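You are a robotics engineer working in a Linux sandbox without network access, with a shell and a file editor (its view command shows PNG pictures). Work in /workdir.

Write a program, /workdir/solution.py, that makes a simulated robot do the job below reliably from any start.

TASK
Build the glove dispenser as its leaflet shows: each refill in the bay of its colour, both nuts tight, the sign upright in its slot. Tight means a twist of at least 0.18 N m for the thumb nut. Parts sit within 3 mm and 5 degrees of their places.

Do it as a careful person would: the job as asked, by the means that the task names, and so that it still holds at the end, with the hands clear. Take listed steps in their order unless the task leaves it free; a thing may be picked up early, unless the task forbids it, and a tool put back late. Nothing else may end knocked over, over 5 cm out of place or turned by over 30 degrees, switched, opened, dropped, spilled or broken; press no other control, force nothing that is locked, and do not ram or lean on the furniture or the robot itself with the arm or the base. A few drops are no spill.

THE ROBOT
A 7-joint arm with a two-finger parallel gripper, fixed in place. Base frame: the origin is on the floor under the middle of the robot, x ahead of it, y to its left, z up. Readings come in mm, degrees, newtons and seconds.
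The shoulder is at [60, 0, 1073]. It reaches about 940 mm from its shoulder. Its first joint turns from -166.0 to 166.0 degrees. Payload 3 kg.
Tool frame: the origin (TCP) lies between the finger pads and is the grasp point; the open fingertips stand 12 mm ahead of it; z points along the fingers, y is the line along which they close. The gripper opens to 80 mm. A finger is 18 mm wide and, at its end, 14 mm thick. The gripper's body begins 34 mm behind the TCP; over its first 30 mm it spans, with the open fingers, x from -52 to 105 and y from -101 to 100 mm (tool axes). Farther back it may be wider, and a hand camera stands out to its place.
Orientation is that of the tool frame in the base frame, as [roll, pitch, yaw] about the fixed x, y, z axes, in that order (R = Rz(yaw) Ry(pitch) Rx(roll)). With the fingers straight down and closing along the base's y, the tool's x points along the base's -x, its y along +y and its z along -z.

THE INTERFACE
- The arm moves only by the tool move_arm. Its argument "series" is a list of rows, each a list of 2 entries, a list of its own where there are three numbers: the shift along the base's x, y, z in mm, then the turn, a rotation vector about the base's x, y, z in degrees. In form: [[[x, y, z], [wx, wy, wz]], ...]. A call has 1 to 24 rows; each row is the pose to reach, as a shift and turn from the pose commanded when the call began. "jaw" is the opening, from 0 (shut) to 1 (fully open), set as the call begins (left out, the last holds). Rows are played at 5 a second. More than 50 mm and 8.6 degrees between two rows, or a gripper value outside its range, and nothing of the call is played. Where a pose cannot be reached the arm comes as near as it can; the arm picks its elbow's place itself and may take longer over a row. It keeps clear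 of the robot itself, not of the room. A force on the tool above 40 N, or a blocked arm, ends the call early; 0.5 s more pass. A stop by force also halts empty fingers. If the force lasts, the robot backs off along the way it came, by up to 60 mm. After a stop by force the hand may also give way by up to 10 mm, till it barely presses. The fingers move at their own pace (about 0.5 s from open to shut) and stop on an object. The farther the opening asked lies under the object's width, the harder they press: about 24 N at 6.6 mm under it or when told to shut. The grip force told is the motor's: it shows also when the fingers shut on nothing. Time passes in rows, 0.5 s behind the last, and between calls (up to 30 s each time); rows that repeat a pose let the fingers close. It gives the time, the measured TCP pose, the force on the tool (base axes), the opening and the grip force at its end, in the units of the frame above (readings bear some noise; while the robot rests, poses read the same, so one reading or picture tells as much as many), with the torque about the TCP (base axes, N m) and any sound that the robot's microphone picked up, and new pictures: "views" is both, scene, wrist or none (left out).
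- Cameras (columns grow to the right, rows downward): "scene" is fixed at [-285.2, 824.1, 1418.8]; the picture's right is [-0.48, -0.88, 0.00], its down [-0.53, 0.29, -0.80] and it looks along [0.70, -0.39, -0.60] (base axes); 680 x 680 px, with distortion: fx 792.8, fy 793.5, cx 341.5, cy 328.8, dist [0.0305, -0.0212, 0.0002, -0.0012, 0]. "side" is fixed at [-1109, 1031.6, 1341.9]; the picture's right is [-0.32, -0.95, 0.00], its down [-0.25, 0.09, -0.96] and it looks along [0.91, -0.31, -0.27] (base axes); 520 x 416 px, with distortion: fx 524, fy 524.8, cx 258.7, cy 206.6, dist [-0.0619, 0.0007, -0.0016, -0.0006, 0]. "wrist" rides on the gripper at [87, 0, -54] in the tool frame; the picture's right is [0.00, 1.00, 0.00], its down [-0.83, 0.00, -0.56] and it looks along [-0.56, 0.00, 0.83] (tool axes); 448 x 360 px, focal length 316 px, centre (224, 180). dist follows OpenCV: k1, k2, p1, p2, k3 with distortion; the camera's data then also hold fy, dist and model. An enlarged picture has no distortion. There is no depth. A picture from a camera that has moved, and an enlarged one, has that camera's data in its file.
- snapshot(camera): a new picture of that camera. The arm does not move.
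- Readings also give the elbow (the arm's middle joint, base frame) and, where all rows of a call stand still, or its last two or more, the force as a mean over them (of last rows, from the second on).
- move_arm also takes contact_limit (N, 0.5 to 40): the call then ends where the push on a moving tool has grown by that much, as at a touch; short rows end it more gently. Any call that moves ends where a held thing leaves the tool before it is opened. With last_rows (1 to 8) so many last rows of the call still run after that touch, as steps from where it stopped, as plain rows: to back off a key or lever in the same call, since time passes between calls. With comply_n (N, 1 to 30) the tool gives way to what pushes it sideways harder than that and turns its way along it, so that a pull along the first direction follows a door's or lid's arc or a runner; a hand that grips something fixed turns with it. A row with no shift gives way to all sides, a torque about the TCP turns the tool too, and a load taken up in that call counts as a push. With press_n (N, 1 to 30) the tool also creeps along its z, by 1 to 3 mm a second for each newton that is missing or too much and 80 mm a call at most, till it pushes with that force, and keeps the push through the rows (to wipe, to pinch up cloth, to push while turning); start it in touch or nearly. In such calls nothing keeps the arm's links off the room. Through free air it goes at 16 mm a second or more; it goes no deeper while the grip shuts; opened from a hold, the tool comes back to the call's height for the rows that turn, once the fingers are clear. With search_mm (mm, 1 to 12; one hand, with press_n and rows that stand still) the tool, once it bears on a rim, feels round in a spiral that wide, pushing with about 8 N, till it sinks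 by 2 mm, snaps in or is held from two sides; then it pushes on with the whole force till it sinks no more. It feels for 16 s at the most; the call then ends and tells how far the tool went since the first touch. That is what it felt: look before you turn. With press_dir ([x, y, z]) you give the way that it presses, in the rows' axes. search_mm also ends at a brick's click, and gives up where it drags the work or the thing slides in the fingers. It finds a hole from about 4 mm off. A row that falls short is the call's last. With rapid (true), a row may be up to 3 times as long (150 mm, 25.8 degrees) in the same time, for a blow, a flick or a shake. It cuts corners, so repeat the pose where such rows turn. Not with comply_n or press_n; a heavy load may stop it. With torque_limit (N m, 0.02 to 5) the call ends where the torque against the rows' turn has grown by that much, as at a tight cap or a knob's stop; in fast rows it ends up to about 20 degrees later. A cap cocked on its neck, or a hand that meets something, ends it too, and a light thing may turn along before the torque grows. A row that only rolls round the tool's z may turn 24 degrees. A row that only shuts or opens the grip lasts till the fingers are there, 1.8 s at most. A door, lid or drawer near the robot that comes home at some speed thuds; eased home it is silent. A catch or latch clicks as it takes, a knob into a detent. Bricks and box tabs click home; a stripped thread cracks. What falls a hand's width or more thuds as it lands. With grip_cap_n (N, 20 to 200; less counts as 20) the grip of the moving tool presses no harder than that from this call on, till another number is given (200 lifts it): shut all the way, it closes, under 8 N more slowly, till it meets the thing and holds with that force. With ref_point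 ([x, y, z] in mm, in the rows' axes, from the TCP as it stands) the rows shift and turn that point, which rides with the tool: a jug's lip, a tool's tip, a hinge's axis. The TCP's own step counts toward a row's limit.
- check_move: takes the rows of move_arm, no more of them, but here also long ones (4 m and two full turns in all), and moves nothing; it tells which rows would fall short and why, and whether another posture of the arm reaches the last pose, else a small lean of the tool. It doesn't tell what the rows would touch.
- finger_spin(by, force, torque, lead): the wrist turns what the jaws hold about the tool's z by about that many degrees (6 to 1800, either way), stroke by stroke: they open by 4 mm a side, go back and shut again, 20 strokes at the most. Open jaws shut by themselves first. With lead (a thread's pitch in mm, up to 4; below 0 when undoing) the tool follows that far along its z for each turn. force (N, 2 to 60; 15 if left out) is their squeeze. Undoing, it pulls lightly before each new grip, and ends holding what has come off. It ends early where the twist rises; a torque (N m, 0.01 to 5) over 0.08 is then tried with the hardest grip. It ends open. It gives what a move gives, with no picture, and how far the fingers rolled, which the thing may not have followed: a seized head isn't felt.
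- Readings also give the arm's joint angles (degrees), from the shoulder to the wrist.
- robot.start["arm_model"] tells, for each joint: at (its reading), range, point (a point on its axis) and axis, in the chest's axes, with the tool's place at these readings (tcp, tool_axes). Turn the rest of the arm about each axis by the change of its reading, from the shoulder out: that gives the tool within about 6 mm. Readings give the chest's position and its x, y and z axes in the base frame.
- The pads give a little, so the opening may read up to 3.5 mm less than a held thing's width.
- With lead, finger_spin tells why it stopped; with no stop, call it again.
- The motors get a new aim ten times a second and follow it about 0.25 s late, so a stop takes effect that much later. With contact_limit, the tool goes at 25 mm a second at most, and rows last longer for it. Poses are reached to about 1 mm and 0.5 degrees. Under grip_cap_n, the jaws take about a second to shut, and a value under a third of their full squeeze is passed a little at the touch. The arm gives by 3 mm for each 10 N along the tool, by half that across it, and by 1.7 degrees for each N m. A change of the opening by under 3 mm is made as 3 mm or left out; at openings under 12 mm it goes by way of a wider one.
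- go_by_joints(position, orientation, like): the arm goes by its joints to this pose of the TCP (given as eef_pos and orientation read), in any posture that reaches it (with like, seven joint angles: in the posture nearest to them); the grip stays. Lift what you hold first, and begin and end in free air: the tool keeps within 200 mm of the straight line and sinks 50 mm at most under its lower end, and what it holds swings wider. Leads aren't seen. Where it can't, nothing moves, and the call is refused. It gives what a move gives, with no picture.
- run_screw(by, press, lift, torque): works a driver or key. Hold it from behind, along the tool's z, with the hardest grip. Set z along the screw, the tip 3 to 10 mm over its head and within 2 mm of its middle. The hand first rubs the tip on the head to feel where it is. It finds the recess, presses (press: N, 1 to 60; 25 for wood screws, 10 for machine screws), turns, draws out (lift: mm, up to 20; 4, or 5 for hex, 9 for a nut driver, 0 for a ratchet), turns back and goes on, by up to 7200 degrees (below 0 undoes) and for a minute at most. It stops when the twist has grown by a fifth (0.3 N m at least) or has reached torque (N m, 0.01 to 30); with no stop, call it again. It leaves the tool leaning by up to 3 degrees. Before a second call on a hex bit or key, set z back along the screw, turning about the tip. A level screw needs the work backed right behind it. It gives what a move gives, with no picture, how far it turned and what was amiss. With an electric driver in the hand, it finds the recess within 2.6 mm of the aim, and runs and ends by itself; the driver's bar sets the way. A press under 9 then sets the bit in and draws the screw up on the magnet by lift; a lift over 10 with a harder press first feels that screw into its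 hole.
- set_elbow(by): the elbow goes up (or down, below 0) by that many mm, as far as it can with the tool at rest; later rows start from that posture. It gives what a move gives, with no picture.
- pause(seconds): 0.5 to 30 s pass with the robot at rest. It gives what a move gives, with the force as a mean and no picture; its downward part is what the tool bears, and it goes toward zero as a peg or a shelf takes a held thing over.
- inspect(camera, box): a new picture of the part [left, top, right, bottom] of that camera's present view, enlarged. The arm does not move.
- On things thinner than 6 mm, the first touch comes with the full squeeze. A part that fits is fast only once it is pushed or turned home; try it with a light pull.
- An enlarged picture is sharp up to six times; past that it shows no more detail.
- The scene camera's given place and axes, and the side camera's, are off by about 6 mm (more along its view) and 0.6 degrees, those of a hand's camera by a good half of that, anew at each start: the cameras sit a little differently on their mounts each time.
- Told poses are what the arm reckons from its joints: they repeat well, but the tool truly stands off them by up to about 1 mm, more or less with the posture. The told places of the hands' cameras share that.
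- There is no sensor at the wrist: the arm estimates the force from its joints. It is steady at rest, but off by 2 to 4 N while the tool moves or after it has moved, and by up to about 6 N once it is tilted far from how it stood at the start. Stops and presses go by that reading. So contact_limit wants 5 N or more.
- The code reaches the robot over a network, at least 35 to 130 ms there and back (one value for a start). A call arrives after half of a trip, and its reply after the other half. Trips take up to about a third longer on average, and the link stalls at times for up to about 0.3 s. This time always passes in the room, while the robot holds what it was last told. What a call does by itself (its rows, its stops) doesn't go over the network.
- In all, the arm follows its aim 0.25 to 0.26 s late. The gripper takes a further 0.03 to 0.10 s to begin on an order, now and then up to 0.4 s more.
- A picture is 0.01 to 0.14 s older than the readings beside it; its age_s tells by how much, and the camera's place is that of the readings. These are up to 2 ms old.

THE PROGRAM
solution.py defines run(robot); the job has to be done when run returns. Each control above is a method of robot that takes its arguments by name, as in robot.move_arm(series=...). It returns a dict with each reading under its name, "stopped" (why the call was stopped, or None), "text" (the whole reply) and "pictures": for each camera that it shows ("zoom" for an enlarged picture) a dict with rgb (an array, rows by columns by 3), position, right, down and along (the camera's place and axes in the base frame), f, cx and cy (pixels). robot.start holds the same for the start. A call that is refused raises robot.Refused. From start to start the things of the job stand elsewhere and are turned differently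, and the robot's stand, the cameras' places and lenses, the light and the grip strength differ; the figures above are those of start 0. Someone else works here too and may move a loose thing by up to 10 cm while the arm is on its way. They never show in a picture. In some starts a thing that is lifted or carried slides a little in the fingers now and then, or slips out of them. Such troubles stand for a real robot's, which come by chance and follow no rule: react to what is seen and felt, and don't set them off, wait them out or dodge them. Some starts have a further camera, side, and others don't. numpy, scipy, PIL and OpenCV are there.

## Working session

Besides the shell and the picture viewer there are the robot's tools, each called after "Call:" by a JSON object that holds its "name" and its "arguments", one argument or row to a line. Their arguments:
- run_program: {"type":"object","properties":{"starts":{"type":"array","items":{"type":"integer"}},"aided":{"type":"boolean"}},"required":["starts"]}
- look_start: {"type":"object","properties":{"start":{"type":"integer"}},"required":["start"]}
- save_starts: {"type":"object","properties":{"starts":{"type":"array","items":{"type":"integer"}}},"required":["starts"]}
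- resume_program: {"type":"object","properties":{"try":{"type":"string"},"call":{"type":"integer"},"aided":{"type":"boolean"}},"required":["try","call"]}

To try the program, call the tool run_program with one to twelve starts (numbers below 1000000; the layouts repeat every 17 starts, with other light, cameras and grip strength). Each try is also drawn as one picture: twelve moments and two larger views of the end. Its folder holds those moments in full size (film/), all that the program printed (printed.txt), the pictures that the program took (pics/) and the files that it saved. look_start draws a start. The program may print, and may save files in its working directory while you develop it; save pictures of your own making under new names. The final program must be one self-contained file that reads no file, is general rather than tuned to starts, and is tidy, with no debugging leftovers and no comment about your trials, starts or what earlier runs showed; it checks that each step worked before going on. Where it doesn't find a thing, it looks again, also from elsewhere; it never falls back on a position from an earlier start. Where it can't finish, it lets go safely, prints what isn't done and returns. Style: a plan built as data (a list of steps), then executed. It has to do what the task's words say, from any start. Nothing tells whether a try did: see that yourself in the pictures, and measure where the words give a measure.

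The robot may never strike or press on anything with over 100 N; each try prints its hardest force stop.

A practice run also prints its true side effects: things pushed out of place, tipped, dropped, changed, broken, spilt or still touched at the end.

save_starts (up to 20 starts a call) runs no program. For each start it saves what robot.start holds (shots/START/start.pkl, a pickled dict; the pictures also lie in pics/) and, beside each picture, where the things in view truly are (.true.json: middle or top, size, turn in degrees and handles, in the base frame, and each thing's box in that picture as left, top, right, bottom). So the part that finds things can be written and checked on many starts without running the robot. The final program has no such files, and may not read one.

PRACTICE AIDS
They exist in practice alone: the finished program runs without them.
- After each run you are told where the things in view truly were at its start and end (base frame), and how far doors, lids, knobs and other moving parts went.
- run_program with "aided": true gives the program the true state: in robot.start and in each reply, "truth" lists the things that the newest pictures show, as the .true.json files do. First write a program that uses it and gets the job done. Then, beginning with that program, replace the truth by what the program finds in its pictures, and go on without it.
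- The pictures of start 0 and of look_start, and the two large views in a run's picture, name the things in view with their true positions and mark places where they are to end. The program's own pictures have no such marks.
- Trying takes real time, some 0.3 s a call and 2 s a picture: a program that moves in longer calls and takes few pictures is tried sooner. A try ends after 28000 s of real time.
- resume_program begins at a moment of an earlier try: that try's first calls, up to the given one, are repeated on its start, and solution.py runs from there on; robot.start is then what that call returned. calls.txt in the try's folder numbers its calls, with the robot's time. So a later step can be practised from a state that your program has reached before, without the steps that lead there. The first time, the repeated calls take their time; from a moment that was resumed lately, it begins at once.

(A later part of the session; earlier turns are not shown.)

```bash
cd /workdir && wc -l dev/src/*.py && cat dev/src/a_geometry.py dev/src/b_shapes.py dev/src/c_vision.py
```

```text
  106 dev/src/a_geometry.py
  208 dev/src/b_shapes.py
  319 dev/src/c_vision.py
  127 dev/src/d_arm.py
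   34 dev/src/e_kit.py
  223 dev/src/f_bench.py
  281 dev/src/g_build.py
 1298 total
"""Build the glove dispenser: cheeks, refills, keeper bar, thumb nuts, sign.

Lengths are in mm and angles in degrees. A pose is a 4 x 4 matrix in the robot's base frame.
Things are found by fitting their edge models to pictures, chiefly those of the hand camera.
"""
import itertools
from dataclasses import dataclass, field

import cv2
import numpy as np
from scipy.optimize import least_squares
from scipy.spatial.transform import Rotation

X, Y, Z = np.eye(3)


class Trouble(Exception):
    """One attempt at a step has failed; the step may be tried again."""


# ---------------------------------------------------------------- geometry

def first(entry):
    return entry[0]


def shift(x=0.0, y=0.0, z=0.0):
    pose = np.eye(4)
    pose[:3, 3] = x, y, z
    return pose


def turn(axis, angle):
    pose = np.eye(4)
    pose[:3, :3] = Rotation.from_rotvec(np.asarray(axis, float) * angle, degrees=True).as_matrix()
    return pose


def from_twist(twist):
    """The pose of a shift and a rotation vector, given as six numbers."""
    return shift(*twist[:3]) @ turn(twist[3:], 1.0)


def to_twist(pose):
    return np.r_[pose[:3, 3], Rotation.from_matrix(pose[:3, :3]).as_rotvec(degrees=True)]


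def inverse(pose):
    result = np.eye(4)
    result[:3, :3] = pose[:3, :3].T
    result[:3, 3] = -pose[:3, :3].T @ pose[:3, 3]
    return result


def carry(pose, points):
    return np.asarray(points, float) @ pose[:3, :3].T + pose[:3, 3]


def unit(vectors):
    return vectors / (np.linalg.norm(vectors, axis=-1, keepdims=True) + 1e-12)


def wrap(angle):
    return (angle + 180.0) % 360.0 - 180.0


def bearing(vector):
    return float(np.degrees(np.arctan2(vector[1], vector[0])))


def difference(pose, goal):
    """Shift and turn, in base axes, that take a pose to a goal."""
    return np.r_[goal[:3, 3] - pose[:3, 3], to_twist(goal @ inverse(pose))[3:]]


def apart(pose, other):
    """Distance and angle between two poses."""
    step = difference(pose, other)
    return float(np.linalg.norm(step[:3])), float(np.linalg.norm(step[3:]))


def raised(pose, height):
    return shift(z=height) @ pose


def at_height(pose, height):
    return raised(pose, height - pose[2, 3])


def level(pose):
    return shift(*pose[:3, 3]) @ turn(Z, bearing(pose[:3, 0]))


DOWN = turn(X, 180)
HALF_TURN = turn(Z, 180)


def hand_pose(position, heading, pitch=0.0):
    """Fingers down, the camera's side towards the heading; a positive pitch lowers the camera."""
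    return shift(*position) @ turn(Z, heading) @ DOWN @ turn(Y, -pitch)


def heading_of(tool):
    return bearing(np.cross(Z, tool[:3, 1]))


# ---------------------------------------------------------------- models of the kit and of the hand

OPENING = 80.0
FINGER_TIP = 12.0                       # how far the fingertips stand ahead of the TCP
PLATE = np.array([120.0, 87.0, 5.0])    # half sizes; the base's origin is the middle of the plate's top
PLATE_HEIGHT = 12.0
BAY_PITCH = 60.0
LABEL_Y = -75.0
STUD_X, STUD_Y, STUD_TOP = 109.0, 44.0, 97.0
SLOT_Y, SLOT_TOP = 74.5, 16.0
TRAY_FLOOR = 4.0
REFILL_COLOURS = ("blue", "green", "orange")
NONE = np.zeros(3)


class Shape:
    """Edges, colour spots and solid boxes of a thing, in its own frame."""

    def __init__(self, half=NONE, step=2.5):
        self.half = np.array(half, float)
        self.step = step
        self.curves = []
        self.posts = []     # upright cylinders (x, y, radius, bottom, top), seen by their outline
        self.spots = []     # (point, face normal, colour)
        self.solids = []    # (pose, half sizes)
        self._samples = None

    def curve(self, points, tangents, face, other, dark=NONE, rim=False):
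        """An edge between two faces. dark points to its darker side; a rim shows only as an outline."""
        columns = [np.broadcast_to(c, points.shape) for c in (points, unit(tangents), face, other, dark)]
        self.curves.append(np.column_stack(columns + [np.full((len(points), 2), (rim, len(self.curves)))]))

    def line(self, start, end, face, other, dark=NONE, rim=False):
        start, end = np.array(start, float), np.array(end, float)
        count = max(4, int(np.linalg.norm(end - start) / self.step))
        self.curve(np.linspace(start, end, count + 2)[1:-1], end - start, face, other, dark, rim)

    def ring(self, middle, radii, up, slopes=(0, 0), dark=0):
        """A level ellipse between two sloping faces; dark is 1 for a darker inside and -1 for a lighter one."""
        for quarter in range(4):
            angles = (quarter - 0.5 + (np.arange(7) + 0.5) / 7) * np.pi / 2
            out = np.column_stack([np.cos(angles), np.sin(angles), np.zeros(7)])
            scale = np.r_[np.broadcast_to(radii, 2), 0]
            faces = [up * np.cos(slope) + out * np.sin(slope) for slope in np.radians(slopes)]
            self.curve(middle + out * scale, np.cross(Z, out) * scale, *faces, -dark * out)

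    def sides(self, middle, half_x, half_y):
        """The sides of a level rectangle, as start, end and outward direction."""
        for out, along in ((X * half_x, Y * half_y), (Y * half_y, X * half_x)):
            for sign in (1, -1):
                yield middle + sign * out - along, middle + sign * out + along, unit(sign * out)

    def block(self, middle, half, outline=True):
        self.solids.append((shift(*middle), np.array(half, float)))
        if not outline:
            return
        for level in (Z, -Z):
            for start, end, out in self.sides(middle + level * half[2], half[0], half[1]):
                self.line(start, end, level, out)
        for a, b in itertools.product((1, -1), repeat=2):
            self.line(middle + half * [a, b, -1], middle + half * [a, b, 1], a * X, b * Y)

    def fence(self, middle, inner, outer, height):
        """A black wall round a rectangle on the plate."""
        for start, end, out in self.sides(middle, *outer):
            self.line(start, end, out, out, dark=Z)
            self.line(start + Z * height, end + Z * height, Z, out, dark=-Z - out, rim=True)
        for start, end, out in self.sides(middle, *inner):
            self.line(start, end, -out, -out, dark=Z)
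            self.line(start + Z * height, end + Z * height, Z, -out, dark=out - Z, rim=True)
            thick = (np.r_[outer, 0] - np.r_[inner, 0]) * abs(out) / 2
            self.block((start + end + Z * height) / 2 + thick * out,
                       np.r_[outer, 0] * (1 - abs(out)) + thick + Z * height / 2, outline=False)

    def paint(self, colour, face, xs, ys, zs):
        self.spots += [(np.array(point, float), face, colour) for point in itertools.product(xs, ys, zs)]

    def add(self, other, pose):
        """Take in the edges and solids of another shape that stands upright at a pose."""
        for rows in other.curves:
            directions = (rows[:, 3:15].reshape(-1, 4, 3) @ pose[:3, :3].T).transpose(1, 0, 2)
            self.curve(carry(pose, rows[:, :3]), *directions, rim=rows[0, 15])
        self.solids += [(pose @ place, half) for place, half in other.solids]

    def samples(self):
        if self._samples is None:
            self._samples = np.vstack(self.curves)
        return self._samples

    def edges_from(self, eye):
        """Points, tangents, dark sides and curve numbers of the edges that face an eye."""
        rows = self.samples()
        sight = unit(eye - rows[:, :3])
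        first, second = (rows[:, 6:9] * sight).sum(1), (rows[:, 9:12] * sight).sum(1)
        rows = rows[np.where(rows[:, 15] > 0, (first > 0) & (second <= 0.02), np.maximum(first, second) > 0.02)]
        found = [np.column_stack([rows[:, :6], rows[:, 12:15], rows[:, 16]])]
        for number, (x, y, radius, bottom, top) in enumerate(self.posts):
            towards = (eye - [x, y, 0]) * [1, 1, 0]
            sine = radius / max(np.linalg.norm(towards), 1e-6)
            for side in (0, 1) if sine < 0.5 else ():
                out = unit(towards) * sine + np.cross(Z, unit(towards)) * np.sqrt(1 - sine ** 2) * (2 * side - 1)
                heights = np.linspace(bottom, top, max(5, int((top - bottom) / self.step)))
                rest = np.r_[Z, NONE, len(self.curves) + 2 * number + side]
                found.append(np.array([np.r_[[x, y, z] + out * radius, rest] for z in heights]))
        found = np.vstack(found)
        return found[:, :3], found[:, 3:6], found[:, 6:9], found[:, 9].astype(int)


def base_shape(colours):
    shape = Shape(PLATE, step=4.0)
    shape.block(-Z * PLATE[2], PLATE, outline=False)
    for start, end, out in shape.sides(NONE, PLATE[0] - 0.2, PLATE[1] - 0.2):
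        shape.line(start, end, Z, out)
    for x, colour in zip((-BAY_PITCH, 0, BAY_PITCH), colours):
        shape.fence(X * x, (21, 59), (24.5, 62.5), 9.6)
        for start, end, _ in shape.sides(np.array([x, LABEL_Y, 0.8]), 20.1, 9.55):
            shape.line(start, end, Z, Z)
        shape.paint(colour, Z, (x - 15, x + 15), (LABEL_Y - 5, LABEL_Y, LABEL_Y + 5), (0.8,))
    shape.fence(Y * SLOT_Y, (75.5, 2.25), (79.6, 6.25), SLOT_TOP - 1.6)
    for x in (-STUD_X, STUD_X):
        shape.posts += [(x, STUD_Y, 3.0, 4, 78), (x, STUD_Y, 3.0, 85, 94), (x, -STUD_Y, 3.0, 2, 10)]
        shape.ring(np.array([x, STUD_Y, STUD_TOP]), 2.0, Z)
        shape.block([x, STUD_Y, STUD_TOP / 2], [2.1, 2.1, STUD_TOP / 2], outline=False)
    return shape


def drilled_shape(half, hole_y, colour):
    shape = Shape(half)
    shape.block(NONE, shape.half)
    for sign in (1, -1):
        for y in (hole_y, -hole_y):
            shape.ring(np.array([0, y, sign * half[2]]), 3.8, sign * Z, dark=1)
        shape.paint(colour, sign * Z, (-half[0] / 2, half[0] / 2), np.linspace(-0.8, 0.8, 7) * hole_y, (sign * half[2],))
        shape.paint(colour, sign * X, (sign * half[0],), np.linspace(-0.8, 0.8, 4) * half[1], (-half[2] / 2, half[2] / 2))
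        shape.paint(colour, sign * Y, (0,), (sign * half[1],), (-half[2] / 2, 0, half[2] / 2))
    return shape


def refill_shape(colour):
    shape = Shape((20, 58, 36))
    shape.block(NONE, shape.half)
    shape.ring(Z * 36.0, (13.8, 28.1), Z, dark=-1)
    shape.paint(colour, Z, (-14, 0, 14), (-52, -38, 38, 52), (36,))
    shape.paint("white", Z, (-8, 8), (-10, 0, 10), (36,))
    shape.paint(colour, -Z, (-14, 0, 14), (-52, -20, 20, 52), (-36,))
    for sign in (1, -1):
        shape.paint(colour, sign * X, (sign * 20,), (-54, 54), (-5, 10, 25))
        shape.paint(colour, sign * X, (sign * 20,), (-30, 0, 30), (32,))
        shape.paint(colour, sign * Y, (-17, 17), (sign * 58,), (-30, 0, 30))
    return shape


def nut_shape():
    shape = Shape((13, 13, 7.5))
    shape.block(Z * 1.9, np.array([9, 9, 5.6]), outline=False)
    shape.posts.append((0, 0, 13.2, -2, 6))
    for up, height in ((Z, 7.5), (-Z, -3.75)):
        shape.ring(Z * height - up * 0.6, 13.0, up, (45, 90))
        shape.ring(Z * height, 12.4, up, (0, 45))
        shape.ring(up * 7.5, 3.37, up, dark=1)
        shape.paint("black", up, (-6, 6), (-6, 0, 6), (height,))
    return shape


def sign_shape():
    shape = Shape((2, 75, 67.5))
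    shape.block(NONE, shape.half, outline=False)
    shape.paint("white", Z, (0,), np.linspace(-70, 70, 8), (67.5,))
    for start, end, out in shape.sides(Z * 67.5, 2, 75):
        shape.line(start, end, Z, out, dark=out)
    for face in (X, -X):
        shape.line(face * 2 + [0, -75, 27], face * 2 + [0, 75, 27], face, face, dark=Z)
        shape.paint("teal", face, (2 * face[0],), (-70, -64, -58, 58, 64, 70), (38, 47, 56))
        for end in (Y, -Y):
            corner = face * 2 + end * 75 - Z * 67.5
            shape.line(corner, corner + Z * 135, face, end)
            shape.line(corner, corner - end * 12, face, -Z)
    for end in (Y, -Y):
        shape.line(end * 75 - Z * 67.5 - X * 2, end * 75 - Z * 67.5 + X * 2, end, -Z)
    return shape


def finger_shape(gap):
    """The borders between the black pads and the white fingers, in the tool's frame."""
    shape = Shape(step=1.0)
    for side in (1, -1):
        corner = np.array([8.75, side * (gap / 2 + 9.0), -5.5])
        shape.line(corner + Z, corner + Z * 14, X, X, dark=-side * Y)
        shape.line(corner - side * Y * 1.5, corner - side * Y * 7.5, X, X)
    return shape


def finger_boxes(gap):
    sections = ((-9, FINGER_TIP, 9, 14.5), (-16, -9, 10, 19), (-23, -16, 10.5, 23.5), (-37, -23, 10.5, 26.5))
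    return [(shift(0, side * (gap + thick) / 2, (back + front) / 2), np.array([wide, thick / 2, (front - back) / 2]))
            for back, front, wide, thick in sections for side in (1, -1)]


def hand_boxes(gap):
    """The fingers, body, cameras and wrist, as boxes in the tool's frame."""
    spans = (((-21, 21), (-102, 102), (-130, -35)), ((-53, -21), (-18, 18), (-85, -43)),
             ((72, 106), (-15, 15), (-80, -34)), ((21, 80), (-8, 8), (-105, -66)),
             ((-26, 26), (-90, 90), (-165, -110)))
    boxes = [(shift(*np.mean(span, 1)), np.ptp(span, axis=1) / 2) for span in spans]
    wrist = [(turn(Z, angle) @ shift(z=-180), np.array([44.0, 18.0, 70.0])) for angle in (0, 45, 90, 135)]
    return finger_boxes(gap) + boxes + wrist


# ---------------------------------------------------------------- pictures

HUES = {"orange": (25, 22), "green": (140, 28), "teal": (182, 24), "blue": (222, 24)}


class Picture:
    """An undistorted picture, with its camera's pose and the boxes of the fingers in it."""

    def __init__(self, data, mount=np.eye(4), fingers=()):
        self.told = shift(*data["position"])
        self.told[:3, :3] = Rotation.from_matrix(np.array([data["right"], data["down"], data["along"]]).T).as_matrix()
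        self.camera = self.told @ mount
        self.focus, self.middle = data["f"], np.array([data["cx"], data["cy"]]) - 0.5
        self.size = np.array(data["rgb"].shape[1::-1])
        self.fingers = list(fingers)
        self.image = cv2.GaussianBlur(data["rgb"].astype(np.float32), (0, 0), 0.7)
        self.grain = max(0.5, float(np.median(np.abs(self.image[1:] - self.image[:-1]))))
        self._colours = {}

    @property
    def eye(self):
        return self.camera[:3, 3]

    def project(self, points):
        """Pixels and depths of points."""
        local = carry(inverse(self.camera), points)
        depth = np.maximum(local[..., 2], 1e-3)
        return self.middle + self.focus * local[..., :2] / depth[..., None], depth

    def ray(self, pixel):
        return self.camera[:3, :3] @ np.r_[(pixel - self.middle) / self.focus, 1]

    def shows(self, points, boxes=()):
        """Which points lie within the picture and behind none of the boxes or fingers."""
        pixels, depth = self.project(points)
        free = (depth > 10) & np.all((pixels > 3) & (pixels < self.size - 4), axis=1)
        for pose, half in list(boxes) + self.fingers:
            back = inverse(pose)
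            start = carry(back, points)
< truncated lines 363-372 >

    def colour(self, name):
        """How well each pixel has the named colour, from 0 to 1."""
        if not self._colours:
            soft = cv2.GaussianBlur(self.image, (0, 0), 0.8) + 3
            tint = (soft / soft.mean(2, keepdims=True))[::4, ::4].reshape(-1, 3)
            greyish = tint[np.ptp(tint, axis=1) < 0.3]
            cast = np.median(greyish, 0) if len(greyish) > 0.08 * len(tint) else np.ones(3)
            hue, purity, value = cv2.split(cv2.cvtColor((soft / cast).astype(np.float32), cv2.COLOR_RGB2HSV))
            level = np.median(value)
            for colour, (middle, spread) in HUES.items():
                least = 0.62 if colour == "orange" else 0.3
                self._colours[colour] = ramp(abs(wrap(hue - middle)), spread + 6, spread - 6) * ramp(purity, least, least + 0.12)
            self._colours["grey"] = ramp(purity, 0.36, 0.22)
            self._colours["white"] = self._colours["grey"] * ramp(value, min(0.7 * level, 35), min(1.5 * level, 70))
            self._colours["black"] = ramp(purity, 0.42, 0.27) * ramp(value, 2.2 * level, 1.5 * level)
        return self._colours[name]


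def ramp(values, low, high):
    return np.clip((values - low) / (high - low), 0, 1).astype(np.float32)


def boxes_of(shape, pose):
    return [(pose @ place, half) for place, half in shape.solids]


# ---------------------------------------------------------------- fitting a shape to pictures

@dataclass
class Fit:
    pose: np.ndarray
    support: float = 0.0        # share of the visible edges that the pictures bear out
    colour: float = 0.0         # share of the visible spots that have the right colour
    seen: float = 0.0           # share of the edges facing the camera that are in view
    information: np.ndarray = field(default_factory=lambda: np.eye(6) * 1e-6)

    @property
    def score(self):
        return self.support + 0.5 * self.colour

    def spread(self, point):
        """Expected level error of a point of the thing, given in the base frame."""
        lever = np.cross(np.eye(3), point - self.pose[:3, 3]).T * np.pi / 180
        gain = np.hstack([np.eye(3), lever])[:2]
        return float(np.sqrt(np.trace(gain @ np.linalg.inv(self.information) @ gain.T)))


class Matches:
    """For the visible edge points of a posed shape, the nearest strong edge in a picture."""

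    def __init__(self, picture, shape, pose, boxes, radius, doubt=np.eye(6) * 9):
        local, tangents, dark, curves = shape.edges_from(carry(inverse(pose), picture.eye))
        points = carry(pose, local)
        pixels, depth = picture.project(points)
        along = picture.project(carry(pose, local + tangents * 0.1))[0] - pixels
        stretch = np.linalg.norm(along, axis=1) * 10
        keep = picture.shows(points, list(boxes) + boxes_of(shape, pose)) & (stretch * depth > 0.15 * picture.focus)
        self.picture, self.seen = picture, keep.mean() if len(keep) else 0.0
        self.local, self.count = local[keep], int(keep.sum())
        if not self.count:
            return
        pixels, along, curves = pixels[keep], unit(along[keep]), curves[keep]
        self.normal = along[:, ::-1] * [-1, 1]
        self.scale = picture.focus / depth[keep]
        darker = np.sign(((picture.project(carry(pose, local + dark * 0.1))[0][keep] - pixels) * self.normal).sum(1))
        possible = 2.5 * np.linalg.norm(self.sensitivity(pose)[1] @ doubt, axis=1) + 0.3 * self.scale
        self.window = np.clip(np.minimum(radius * self.scale, possible), 1.6, 60)
        offset, strength = self.search(pixels, along, darker)
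        self.target = pixels + offset[:, None] * self.normal
        self.firmness = ramp(strength, 1.5 * picture.grain, 5 * picture.grain)
        self.share = np.minimum(1, 4 / np.bincount(curves)[curves])
        self.length = np.sqrt(self.share) * np.minimum(1, stretch[keep] / self.scale)
        self.near = abs(offset) < np.maximum(0.9, 0.5 * self.scale)

    def search(self, pixels, along, darker):
        steps = np.arange(-np.ceil(self.window.max()) - 1, np.ceil(self.window.max()) + 1.1, 0.5)
        line = pixels[:, None] + steps[None, :, None] * self.normal[:, None]
        profile = sum(self.picture.read(self.picture.image, line + k * along[:, None]) for k in (-1.3, 0, 1.3)) / 3
        slope = profile[:, 2:] - profile[:, :-2]
        strength = np.where(darker[:, None] * slope.sum(2) > 0, 0, np.sqrt((slope ** 2).mean(2)))
        before, here, after = strength[:, :-2], strength[:, 1:-1], strength[:, 2:]
        distance = steps[2:-2] / self.window[:, None]
        peaks = (here >= before) & (here > after) & (abs(distance) <= 1)
        best = np.arange(len(pixels)), np.argmax(peaks * np.sqrt(here) * np.exp(-0.5 * distance ** 2), axis=1)
        bend = np.minimum(before[best] - 2 * here[best] + after[best], -1e-6)
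        offset = steps[2:-2][best[1]] + np.clip(0.25 * (before[best] - after[best]) / bend, -0.5, 0.5)
        return offset, here[best] * peaks[best]

    def sensitivity(self, pose):
        """The points' pixels, and how they move across their edges with a shift and a turn of the thing."""
        points = carry(pose, self.local)
        pixels, depth = self.picture.project(points)
        inward = -((pixels - self.picture.middle) * self.normal).sum(1)
        gradient = np.column_stack([self.normal * self.picture.focus, inward]) / depth[:, None]
        gradient = gradient @ self.picture.camera[:3, :3].T
        return pixels, np.hstack([gradient, np.cross(points - pose[:3, 3], gradient) * np.pi / 180])

    def equations(self, pose):
        """Weighted Jacobian and residuals."""
        pixels, jacobian = self.sensitivity(pose)
        residual = ((pixels - self.target) * self.normal).sum(1)
        robust = 1 / (1 + (residual / (0.3 * self.window)) ** 2) ** 2
        weight = np.sqrt(robust * self.firmness * self.share) / np.hypot(0.45, 0.15 * self.scale)
        return jacobian * weight[:, None], residual * weight


def colour_agreement(pictures, shape, pose, boxes):
    if not shape.spots:
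        return 1.0
    points = carry(pose, [spot[0] for spot in shape.spots])
    faces = np.array([spot[1] for spot in shape.spots]) @ pose[:3, :3].T
    names = np.array([spot[2] for spot in shape.spots])
    votes = {}
    for picture in pictures:
        shown = picture.shows(points, list(boxes) + boxes_of(shape, pose))
        shown &= (unit(picture.eye - points) * faces).sum(1) > 0.2
        for name in set(names[shown]):
            pixels = picture.project(points[shown & (names == name)])[0]
            votes.setdefault(name, []).extend(picture.read(picture.colour(name), pixels)[0])
    return float(np.mean([np.mean(vote) for vote in votes.values()])) if votes else 0.5


def fit_shape(pictures, shape, guess, slack, boxes=(), radii=(4, 2.5, 1.5, 0.9, 0.6), axes=np.eye(3)):
    """Refine a pose. slack is how far it may leave the guess, in shifts and turns along the axes."""
    pose = guess.copy()
    prior = np.kron(np.eye(2), axes.T) / np.array(slack, float)[:, None]
    for radius in radii:
        matches = [m for m in (Matches(p, shape, pose, boxes, radius, np.linalg.inv(prior)) for p in pictures) if m.count]
        if sum(m.count for m in matches) < 12:
            return Fit(guess)
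        for _ in range(3):
            rows = [m.equations(pose) for m in matches] + [(prior, prior @ difference(guess, pose))]
            jacobian, residual = np.vstack([r[0] for r in rows]), np.concatenate([r[1] for r in rows])
            information = jacobian.T @ jacobian
            step = -np.linalg.solve(information, jacobian.T @ residual)
            position = pose[:3, 3] + step[:3]
            pose = turn(step[3:], 1.0) @ pose
            pose[:3, 3] = position
    support = sum((m.length * m.near * m.firmness).sum() for m in matches) / sum(m.length.sum() for m in matches)
    return Fit(pose, float(support), colour_agreement(pictures, shape, pose, boxes),
               max(m.seen for m in matches), information)


def best_fit(guesses, fit, enough):
    """The best of the fits from several guesses; the search ends at one that is borne out well enough."""
    fits = []
    for guess in guesses:
        fits.append(fit(guess))
        if fits[-1].support > enough:
            break
    return max(fits, key=lambda found: found.support + 0.03 * (found is fits[0]))


def near(pose, step):
    """A pose and its neighbours on the table."""
    return [pose @ shift(x, y) for x, y in itertools.product((0, step, -step), repeat=2)]


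# ---------------------------------------------------------------- searching a picture

def colour_patches(picture, colour, bridge):
    """Middles and areas of a colour's patches on a level plane 1 mm under the eye; small gaps are bridged."""
    mask = (picture.colour(colour) > 0.4).astype(np.uint8)
    count, groups = cv2.connectedComponents(cv2.dilate(mask, np.ones((bridge, bridge))))
    for number in range(1, count):
        hull = cv2.convexHull(cv2.findNonZero(mask * (groups == number)))[:, 0]
        rays = np.array([picture.ray(pixel) for pixel in hull])
        if cv2.contourArea(hull) > 15 and rays[:, 2].max() < -0.1:
            moments = cv2.moments((rays[:, :2] / -rays[:, 2:] * 1000).astype(np.float32))
            yield colour, np.array([moments["m10"], moments["m01"]]) / moments["m00"] / 1000, moments["m00"] / 1e6


def label_rows(picture):
    """Guesses of the base's pose and of its bays' colours, from three coloured labels in a row."""
    guesses = []
    for bridge in (31, 21, 13, 7, 3):
        for trio in itertools.product(*(colour_patches(picture, colour, bridge) for colour in REFILL_COLOURS)):
            for left, middle, right in itertools.permutations(trio):
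                drop = 2 * BAY_PITCH / max(np.linalg.norm(right[1] - left[1]), 1e-6)
                if (drop < 1500 and np.linalg.norm(left[1] + right[1] - 2 * middle[1]) * drop < 16
                        and all(150 < patch[2] * drop ** 2 < 1200 for patch in trio)):
                    row = picture.eye + np.r_[(left[1] + middle[1] + right[1]) / 3, -1] * drop
                    pose = shift(*row) @ turn(Z, bearing(right[1] - left[1])) @ shift(0, -LABEL_Y, -0.8)
                    if all(apart(pose, other)[0] > 5 for other, _ in guesses):
                        guesses.append((pose, (left[0], middle[0], right[0])))
    return guesses


class TopView:
    """A picture laid flat on level planes over a square of the table, as layers of edges and colours."""

    def __init__(self, picture, middle, half, cell):
        self.picture, self.cell = picture, cell
        steps = np.arange(-half, half + cell, cell)
        self.grid = np.dstack(np.meshgrid(middle[0] + steps, middle[1] + steps))
        self.layers = {}

    def layer(self, height, name):
        if (height, name) not in self.layers:
            pixels, depth = self.picture.project(np.dstack([self.grid, np.full(self.grid.shape[:2], height)]))
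            inside = ((depth > 10) & np.all((pixels > 1) & (pixels < self.picture.size - 2), axis=2)).astype(np.float32)
            pixels = np.clip(pixels, -1, 2000)
            if name == "edges":
                blur = max(0.3, 0.45 * self.cell * self.picture.focus / max(self.picture.eye[2] - height, 50))
                flat = np.sqrt(self.picture.read(cv2.GaussianBlur(self.picture.image, (0, 0), blur), pixels))
                gx, gy = cv2.Sobel(flat, -1, 1, 0), cv2.Sobel(flat, -1, 0, 1)
                power = (gx ** 2 + gy ** 2).mean(2) + 4.0
                layers = [(gx ** 2 - gy ** 2).mean(2) / power, 2 * (gx * gy).mean(2) / power,
                          gx.mean(2) / np.sqrt(power), gy.mean(2) / np.sqrt(power)]
            else:
                layers = [self.picture.read(self.picture.colour(name), pixels)]
            self.layers[height, name] = [layer * inside for layer in layers]
        return self.layers[height, name]

    def scores(self, terms, angle, margin):
        """The sum of the terms with the thing turned by an angle, for each place of its origin."""
        spin = turn(Z, angle)
        size = len(self.grid) - 2 * margin
        total = np.zeros((size, size), np.float32)
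        for point, name, normal, signed, weight in terms:
            column, row = np.rint(carry(spin, point)[:2] / self.cell).astype(int) + margin
            nx, ny = spin[:2, :2] @ normal[:2]
            gains = (1,) if name != "edges" else (0, 0, nx, ny) if signed else (nx * nx - ny * ny, 2 * nx * ny)
            for gain, layer in zip(gains, self.layer(round(point[2]), name)):
                if gain:
                    total += layer[row:row + size, column:column + size] * np.float32(gain * weight)
        return total


def search_terms(shape, rest, cell):
    """What shows from above of a thing at rest: (point, layer, edge normal, whether signed, weight)."""
    rows, up = shape.samples(), rest[2, :3]
    rows = rows[(np.maximum(rows[:, 6:9] @ up, rows[:, 9:12] @ up) > 0.9) & (abs(rows[:, 3:6] @ up) < 0.3)]
    curves = [rows[rows[:, 16] == number] for number in np.unique(rows[:, 16])]
    terms = []
    for curve in curves:
        count = int(np.clip(np.linalg.norm(curve[-1, :3] - curve[0, :3]) / (3 * cell) + 1, 2, 12))
        for row in curve[((np.arange(count) + 0.5) * len(curve) / count).astype(int)]:
            normal = np.cross(Z, rest[:3, :3] @ row[3:6])
            darker = np.sign(normal @ rest[:3, :3] @ row[12:15])
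            terms.append([carry(rest, row[:3]), "edges", normal * (-darker or 1), bool(darker), count ** -0.5])
    total = sum(term[4] for term in terms)
    terms = [term[:4] + [term[4] / total] for term in terms]
    spots = [spot for spot in shape.spots if spot[1] @ up > 0.9 or (spot[2] == "teal" and spot[1] @ up > -0.5)]
    return terms + [[carry(rest, point), colour, NONE, False, 0.8 / len(spots)] for point, _, colour in spots]


def search_picture(picture, shape, rest, middle, reach, period, count):
    """The likeliest poses within reach of the middle, for a thing resting as in the given pose."""
    extent = np.linalg.norm((abs(rest[:3, :3]) @ shape.half)[:2])
    cell = 1.5 if extent < 30 else 2.5
    margin = int(extent / cell) + 2
    view = TopView(picture, middle, reach + margin * cell, cell)
    terms = search_terms(shape, rest, cell)
    angles = np.linspace(0, period, max(1, int(np.radians(period) * extent / (2.2 * cell))), endpoint=False)
    best, best_angle = -np.inf, 0
    for angle in angles:
        scores = view.scores(terms, angle, margin)
        best, best_angle = np.maximum(best, scores), np.where(scores > best, angle, best_angle)
    poses = []
    for _ in range(count):
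        row, column = np.unravel_index(np.argmax(best), best.shape)
        if best[row, column] < 0.55:
            break
        poses.append(shift(*view.grid[row + margin, column + margin]) @ turn(Z, best_angle[row, column]) @ rest)
        cv2.circle(best, (int(column), int(row)), int(14 / cell), 0, -1)
    return poses
```

```bash
cd /workdir && cat dev/src/d_arm.py dev/src/e_kit.py dev/src/f_bench.py
```

```text
# ---------------------------------------------------------------- the arm

class Arm:
    """Absolute moves, on top of the robot's relative rows."""

    def __init__(self, robot):
        self.robot = robot
        self.note(robot.start)
        model = robot.start["arm_model"]
        shoulder, elbow, wrist = (np.array(model["point"][k]) for k in (1, 3, 5))
        lever = np.array(model["tcp"]) - wrist
        self.shoulder = np.array(robot.start["chest position"]) + shoulder
        self.span = np.linalg.norm(elbow - shoulder) + np.linalg.norm(wrist - elbow)
        self.wrist_back = lever @ np.array(model["tool_axes"])[:, 2]
        self.wrist_side = np.sqrt(lever @ lever - self.wrist_back ** 2)
        self.roll_range = model["range"][6]

    def note(self, reply):
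        self.reply = reply
        self.pose = shift(*reply["eef_pos"])
        self.pose[:3, :3] = Rotation.from_euler("xyz", reply["orientation"], degrees=True).as_matrix()
        self.gap = reply["finger_gap"]
        self.force = np.array(reply["contact_force"])
        self.joints = reply["joint angles"]
        return reply["stopped"]

    def azimuth(self, point):
        return bearing(point - self.shoulder)

    def posture(self, tool):
        """Reach to spare and the last joint's angle for a tool pose, with the elbow up."""
        arm = carry(inverse(tool), self.shoulder) + Z * self.wrist_back
        spare = self.span - np.hypot(np.hypot(arm[0], arm[1]) - self.wrist_side, arm[2])
        middle = np.mean(self.roll_range)
        return spare, wrap(-bearing(arm) - middle) + middle

    def strain(self, tool):
        """Zero for a pose that is easy to reach, above 10 for one that is out of reach."""
        spare, roll = self.posture(tool)
        margin = min(roll - self.roll_range[0], self.roll_range[1] - roll)
        return (max(0, 1 - spare / 35) ** 2 + max(0, 1 - margin / 45) ** 2) * 3 + 10 * (spare < 3 or margin < 8)

    def path(self, goal, step, swing):
        """Poses along the straight line, rolling the way round that the last joint allows."""
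        start = self.pose
        about = heading_of(goal) - heading_of(start)
        wanted = (wrap(self.azimuth(goal[:3, 3]) - self.azimuth(start[:3, 3]))
                  - self.posture(goal)[1] + self.posture(start)[1])
        about = wanted + wrap(about - wanted) if abs(wrap(about)) > 20 else wrap(about)
        rest = difference(start, turn(Z, -about) @ goal)[3:]
        travel = goal[:3, 3] - start[:3, 3]
        count = int(max(1, np.ceil(np.linalg.norm(travel) / step),
                        np.ceil(np.hypot(about, np.linalg.norm(rest)) / swing)))
        poses = []
        for share in np.arange(1, count + 1) / count:
            pose = turn(Z, about * share) @ turn(rest, share) @ start
            pose[:3, 3] = start[:3, 3] + travel * share
            poses.append(pose)
        return poses

    def play(self, steps, **options):
        """Play rows of shifts and turns. Gives the reason of a stop, or None."""
        series = [[np.round(step[:3], 1).tolist(), np.round(step[3:], 1).tolist()] for step in steps]
        return self.note(self.robot.move_arm(series=series, **options))

    def move(self, goal, step=40.0, swing=7.5, **options):
        """Move straight to the goal and make sure of being there."""
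        poses, origin = self.path(goal, step, swing), self.pose
        for first in range(0, len(poses), 22):
            stretch = poses[first:first + 22]
            stop = self.play([difference(origin, pose) for pose in stretch], **options)
            origin = stretch[-1]
            distance, angle = apart(self.pose, origin)
            if stop or distance > 8 or angle > 4:
                raise Trouble(stop or "the arm fell short")

    def settle(self, goal, point):
        """Close in on the goal's orientation, then on the place of the given point, as well as the arm resolves them."""
        held = carry(inverse(goal), point)
        self.creep(lambda: np.r_[NONE, difference(self.pose, goal)[3:]], 0.27)
        self.creep(lambda: np.r_[(point - carry(self.pose, held)) * [1, 1, 0], NONE], 0.45)

    def creep(self, error, enough):
        """The arm answers in steps, so ask for a part of the error at a time and keep the best of the answers."""
        asked, answers = np.zeros(6), []
        for _ in range(6):
            answers.append((np.linalg.norm(error()), asked))
            if answers[-1][0] < enough:
                return
            step = error() * (1.0 if answers[-1][0] > 4 * enough else 0.6)
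            asked = asked + step
            self.nudge(step)
        best = min(answers, key=first)
        if best[0] < np.linalg.norm(error()) - 0.2 * enough:
            self.nudge(best[1] - asked)

    def nudge(self, step):
        if stop := self.play([step, step]):
            raise Trouble(stop)

    def slide(self, distance, step, **options):
        """Go straight up, or down if the distance is below zero. Gives the reason of a stop, or None."""
        count = int(np.clip(np.ceil(abs(distance) / step), 1, 24))
        return self.play([np.r_[Z * distance * (k + 1) / count, NONE] for k in range(count)], **options)

    def set_jaws(self, gap):
        self.play([np.zeros(6)] * 2, jaw=float(np.clip(gap / OPENING, 0, 1)))


def clearance(boxes, others):
    """The least distance between two sets of boxes, as their widest gap along a face's or two edges' normal."""
    (axes, middle, half), (other_axes, other_middle, other_half) = (
        (np.array([pose[:3, :3].T for pose, _ in group]), np.array([pose[:3, 3] for pose, _ in group]),
         np.array([half for _, half in group])) for group in (boxes, others))
    between = other_middle[None] - middle[:, None]
    reach = np.linalg.norm(half, axis=1)[:, None] + np.linalg.norm(other_half, axis=1)[None]
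    a, b = np.nonzero(np.linalg.norm(between, axis=2) < reach + 30)
    if not len(a):
        return 30.0
    crossed = np.cross(axes[a][:, :, None], other_axes[b][:, None]).reshape(-1, 9, 3)
    normals = unit(np.concatenate([axes[a], other_axes[b], crossed], axis=1))
    gaps = (abs(normals @ between[a, b][..., None]) - abs(normals @ axes[a].transpose(0, 2, 1)) @ half[a][..., None]
            - abs(normals @ other_axes[b].transpose(0, 2, 1)) @ other_half[b][..., None])[..., 0]
    gaps[np.linalg.norm(normals, axis=2) < 0.9] = -np.inf
    return float(min(30.0, gaps.max(1).min()))


# ---------------------------------------------------------------- the kit

@dataclass(eq=False)
class Kind:
    name: str
    shape: Shape
    depth: float        # how far under its top the TCP takes it
    offsets: tuple      # where along it the TCP may take it, the best place first
    entry: float        # how far over its seat it first meets the base
    mark: float         # how far from its middle it meets a stud, or the end of its bay or slot
    round: bool = False


CHEEK = Kind("cheek", drilled_shape((9, 60, 36.5), STUD_Y, "white"), 11, (0, 14, 26, 38), STUD_TOP, STUD_Y)
REFILLS = {colour: Kind(f"{colour} refill", refill_shape(colour), 4.5, (0, 14, 28, 40), 11, 59) for colour in REFILL_COLOURS}
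BAR = Kind("keeper bar", drilled_shape((12, 119, 5), STUD_X, "grey"), -4, (42, 50, 58, 66), STUD_TOP - 73, STUD_X)
NUT = Kind("thumb nut", nut_shape(), -2, (0,), STUD_TOP - 83, 0, round=True)
SIGN = Kind("sign", sign_shape(), 13, (14, 26, 38), SLOT_TOP, 75)
KIT = (CHEEK, CHEEK, *REFILLS.values(), BAR, NUT, NUT, SIGN)


@dataclass(eq=False)
class Part:
    kind: Kind
    pose: np.ndarray = None     # where it was last seen
    last: np.ndarray = None     # where to look for it first, once it has gone missing
    seat: np.ndarray = None     # its place on the base, once it is there

    def boxes(self):
        if self.kind.round:
            return [(self.pose @ turn(Z, angle), np.array([13, 5.4, 7.5])) for angle in (0, 45, 90, 135)]
        return boxes_of(self.kind.shape, self.pose)


# ---------------------------------------------------------------- looking at the bench

SURE = 0.7      # the share of a thing's edges that a picture must bear out


class Bench:
    """What is known of the things on the table, and the looks that keep it up to date."""

    def __init__(self, robot, arm):
        self.robot, self.arm = robot, arm
        self.lens = inverse(arm.pose) @ Picture(robot.start["pictures"]["wrist"]).told
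        self.mount = np.eye(4)
        self.base = self.base_shape = self.colours = None
        self.parts = [Part(kind) for kind in KIT]
        self.held = None

    @property
    def table(self):
        return self.base[2, 3] - PLATE_HEIGHT if self.base is not None else self.arm.shoulder[2] - 300

    def boxes(self, without=None, base=True):
        """Solid boxes of all that is known to stand on the table."""
        known = [part for part in self.parts if part.pose is not None and part is not without]
        return [box for part in known for box in part.boxes()] + (boxes_of(self.base_shape, self.base) if base else [])

    def picture(self, data):
        return Picture(data, self.mount, [(self.arm.pose @ pose, half) for pose, half in finger_boxes(self.arm.gap)])

    def snap(self):
        return self.picture(self.robot.snapshot(camera="wrist")["pictures"]["wrist"])

    def zoom(self, whole, points, margin):
        """An enlarged picture of the part of the present view that holds the points."""
        pixels = np.clip(whole.project(np.array(points))[0], 0, whole.size)
        half = whole.size / 2 * np.clip(((np.ptp(pixels, axis=0) + 2 * margin) / whole.size).max(), 1 / 6, 0.8)
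        middle = np.clip((pixels.min(0) + pixels.max(0)) / 2, half, whole.size - half)
        box = [int(value) for value in np.r_[middle - half, middle + half]]
        return self.picture(self.robot.inspect(camera="wrist", box=box)["pictures"]["zoom"])

    def travel(self, goal, under=FINGER_TIP, straight=False, **options):
        """Go up, across and down to the goal; under is how far the hand or its load hangs below the TCP."""
        arm = self.arm
        safe = self.table + 160 + under
        if not straight and (np.linalg.norm(difference(arm.pose, goal)[:2]) > 15 or apart(arm.pose, goal)[1] > 10):
            if arm.pose[2, 3] < safe - 3:
                arm.move(at_height(arm.pose, safe), step=30)
            if goal[2, 3] < safe - 3:
                arm.move(at_height(goal, safe), **options)
        arm.move(goal, **options)

    def view_pose(self, target, side, distance, tilt):
        """The tool's pose for a look at the target. The side turns the camera round it, from the robot's side."""
        built_in = np.degrees(np.arccos(self.lens[2, 2]))
        tool = hand_pose(NONE, self.arm.azimuth(target) + 180 + side, tilt - built_in)
        camera = tool @ self.lens
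        return shift(*(target - camera[:3, 2] * distance - camera[:3, 3])) @ tool

    def look_at(self, target, side, distance, tilt):
        """Take a picture from the view asked for, or from the nearest one that the arm reaches with ease."""
        if side is None:
            side = wrap(heading_of(self.arm.pose) - self.arm.azimuth(target) - 180)
        options = [(self.view_pose(target, side * share, distance, tilt + more), 3 * (1 - share) + more / 15)
                   for share in (1, 0.85, 0.7, 0.5, 0) for more in (0, 6, 12, 18, 24, 30)]
        tool = min(options, key=lambda option: self.arm.strain(option[0]) + option[1])[0]
        self.travel(at_height(tool, max(tool[2, 3], self.table + 172)), jaw=1.0)
        return self.snap()

    def around(self, point, swing, radius):
        """The point of the table at a radius from the shoulder, swung round it from the given point."""
        return carry(turn(Z, self.arm.azimuth(point) + swing), X * radius) + [*self.arm.shoulder[:2], self.table]

    # the base

    def spot_base(self, picture):
        fits = [(fit_shape([picture], base_shape(colours), pose, (20, 20, 30, 1, 1, 10), radii=(6, 4, 2.5, 1.5, 0.9, 0.7)), colours)
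                for pose, colours in label_rows(picture)]
        fit, colours = max(fits, key=lambda entry: entry[0].score, default=(Fit(None), None))
        if fit.support < SURE or fit.seen < 0.5:
            return False
        self.base, self.colours, self.base_shape = level(fit.pose), colours, base_shape(colours)
        return True

    def find_base(self):
        scene = Picture(self.robot.snapshot(camera="scene")["pictures"]["scene"])
        if self.spot_base(scene):
            return
        aim = scene.eye + scene.camera[:3, 2] * (self.table - scene.eye[2]) / scene.camera[2, 2]
        for swing, radius in itertools.product((0, 25, -25, 55, -55, 90, -90), (620, 420)):
            if self.spot_base(self.look_at(self.around(aim, swing, radius), 0, 440, 18)):
                return
        raise Trouble("the base is nowhere to be seen")

    def calibrate(self):
        """Find how the hand camera sits, from looks at the base from all sides and at the fingers."""
        sightings = []
        for side, tilt in ((-85, 30), (0, 46), (0, 10), (80, 26), (165, 19)):
            picture = self.look_at(self.base[:3, 3], side, 310, tilt)
            starts = [self.base] + [pose for pose, colours in label_rows(picture) if colours == self.colours]
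            fits = [fit_shape([picture], self.base_shape, start, (20, 20, 30, 2, 2, 10), radii=(6, 4, 2.5, 1.5, 0.9, 0.7))
                    for start in starts]
            fit = max(fits, key=lambda fit: fit.score)
            if fit.support > SURE:
                self.base = level(fit.pose)
                sightings.append((picture, fit, np.diag([0.6, 0.6, 0.6, 0.06, 0.06, 0.06]) ** 2, None))
        if len(sightings) < 3:
            raise Trouble("the base did not show clearly from all sides")
        self.solve_mount(sightings)
        self.base = level(self.base)
        whole, tool = self.snap(), self.arm.pose
        pads = [self.zoom(whole, carry(tool, [[9, side * (self.arm.gap / 2 + 7), 0]]), 45) for side in (1, -1)]
        for pad in pads:
            pad.fingers = []
        fits = [fit_shape(pads, finger_shape(self.arm.gap), tool @ shift(z=back), (2, 2, 2, 0.02, 0.02, 0.02),
                          radii=(2, 1.2, 0.7, 0.4, 0.3)) for back in (0, 2, -2, 4, -4)]
        fit = max(fits, key=lambda fit: fit.support)
        if fit.support > 0.8:
            self.solve_mount(sightings + [(pads[0], fit, np.diag([0.6, 0.6, 0.4, 9, 9, 9]) ** 2, tool)])

    def solve_mount(self, sightings):
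        """Sightings are a picture, a fit, its further uncertainty and the thing's pose if that is known."""
        weights = [np.linalg.cholesky(np.linalg.inv(np.linalg.inv(fit.information) + noise)).T for _, fit, noise, _ in sightings]

        def residuals(values):
            mount, base = from_twist(values[:6]), self.base @ from_twist(values[6:])
            errors = [weight @ difference(picture.told @ mount @ inverse(picture.camera) @ fit.pose, base if known is None else known)
                      for (picture, fit, _, known), weight in zip(sightings, weights)]
            return np.concatenate(errors + [values[:6] / [4, 4, 8, 0.4, 0.4, 0.4], values[9:11] / 0.3])

        solution = least_squares(residuals, np.zeros(12))
        if abs(solution.fun).max() > 8:
            raise Trouble("the looks at the base disagree")
        self.mount, self.base = from_twist(solution.x[:6]), self.base @ from_twist(solution.x[6:])

    def centre_camera(self, offset):
        """Correct the mount by how far off the tool's middle a gripped part seemed to be."""
        self.mount = inverse(self.lens) @ shift(y=-offset) @ self.lens @ self.mount

    def place_base(self, pose):
        self.base = pose
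        for part in self.parts:
            if part.seat is not None:
                part.pose = pose @ part.seat

    def assembly(self):
        """The shape of the base with all that has been fitted to it."""
        shape = base_shape(self.colours)
        for part in self.parts:
            if part.seat is not None:
                shape.add(part.kind.shape, part.seat)
        return shape

    def refit_base(self, pictures):
        """Bring the base's pose up to date, as the camera sees it from here."""
        loose = [box for part in self.parts if part.pose is not None and part.seat is None for box in part.boxes()]
        shape = self.assembly()
        fit = best_fit(near(self.base, 4), lambda guess: fit_shape(
            pictures, shape, guess, (1.5, 1.5, 0.7, 0.05, 0.05, 0.3), loose, radii=(3, 2, 1.2, 0.8, 0.6)), 0.75)
        if fit.support < 0.55:
            raise Trouble("the base is not where it was")
        self.place_base(fit.pose)

    def refine_base(self, close_ups):
        """Shift the base's pose so that it is right for the spot that the enlarged pictures show."""
        fit = fit_shape(close_ups, self.base_shape, self.base, (1, 1, 0.4, 0.01, 0.01, 0.01), self.boxes(base=False),
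                        radii=(1.2, 0.8, 0.5, 0.4))
        if fit.support > SURE:
            self.place_base(fit.pose)

    def check_seat(self, part, seat):
        """Look at a part that has been let go, and book it as fitted if it sits in its place."""
        picture = self.look_at(carry(self.base @ seat, Z * part.kind.shape.half[2]), None, 240, 24)
        part.pose = self.base @ seat
        self.refit_base([picture])
        slack = (1.5, 1.5, 1.5, 1, 1, 0.01 if part.kind.round else 1)
        fit = fit_shape([picture], part.kind.shape, self.base @ seat, slack, self.boxes(without=part))
        distance, angle = apart(fit.pose, self.base @ seat)
        if fit.support < 0.6 or distance > 2.8 or angle > 3:
            part.pose = None
            raise Trouble(f"the {part.kind.name} does not sit in its place")
        part.seat = at_height(level(inverse(self.base) @ fit.pose), seat[2, 3])
        self.place_base(self.base)

    # the loose parts

    def fit_part(self, part, pictures, guess, slack=10):
        turning = 0.01 if part.kind.round else slack
        return fit_shape(pictures, part.kind.shape, guess, (slack, slack, 1.5, 0.5, 0.5, turning), self.boxes(without=part))

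    def candidates(self, part, picture, middle, reach):
        """Good fits of a part standing within reach of the middle, where no other thing is known to be."""
        kind = part.kind
        rest = shift(z=self.table + TRAY_FLOOR + kind.shape.half[2])
        fits = [self.fit_part(part, [picture], guess)
                for guess in search_picture(picture, kind.shape, rest, middle, reach, 1 if kind.round else 180, 6)]
        fits = [fit for fit in fits if fit.support > SURE and fit.colour > 0.75 and fit.seen > 0.6
                and clearance(Part(kind, fit.pose).boxes(), self.boxes(without=part)) > -3]
        return sorted(fits, key=lambda fit: -fit.score)

    def find_again(self, part, last):
        """Look for a part round the place where it last was, then all over the table."""
        part.pose = None
        target = np.r_[last[:2], self.table]
        for side, distance in ((0, 380), (75, 380), (-75, 380)):
            for fit in self.candidates(part, self.look_at(target, side, distance, 16), target, 170)[:1]:
                part.pose = fit.pose
                return
        self.survey()

    def survey(self):
        """Look over the table until all the parts are found."""
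        views = [(30, 0), (0, 0), (-30, 0), (-30, -70), (-30, 70), (30, -70), (30, 70), (0, 70), (60, 0), (-60, 0)]
        radius = np.linalg.norm((self.base[:3, 3] - self.arm.shoulder)[:2])
        for further, (swing, side) in itertools.product((50, -100, 180), views):
            missing = [part for part in self.parts if part.pose is None]
            if not missing:
                return
            target = self.around(self.base[:3, 3], swing * 620 / max(radius, 500), radius + further)
            picture = self.look_at(target, side, 440, 20)
            for part in missing:
                for fit in self.candidates(part, picture, target, 300)[:1]:
                    part.pose = fit.pose
```

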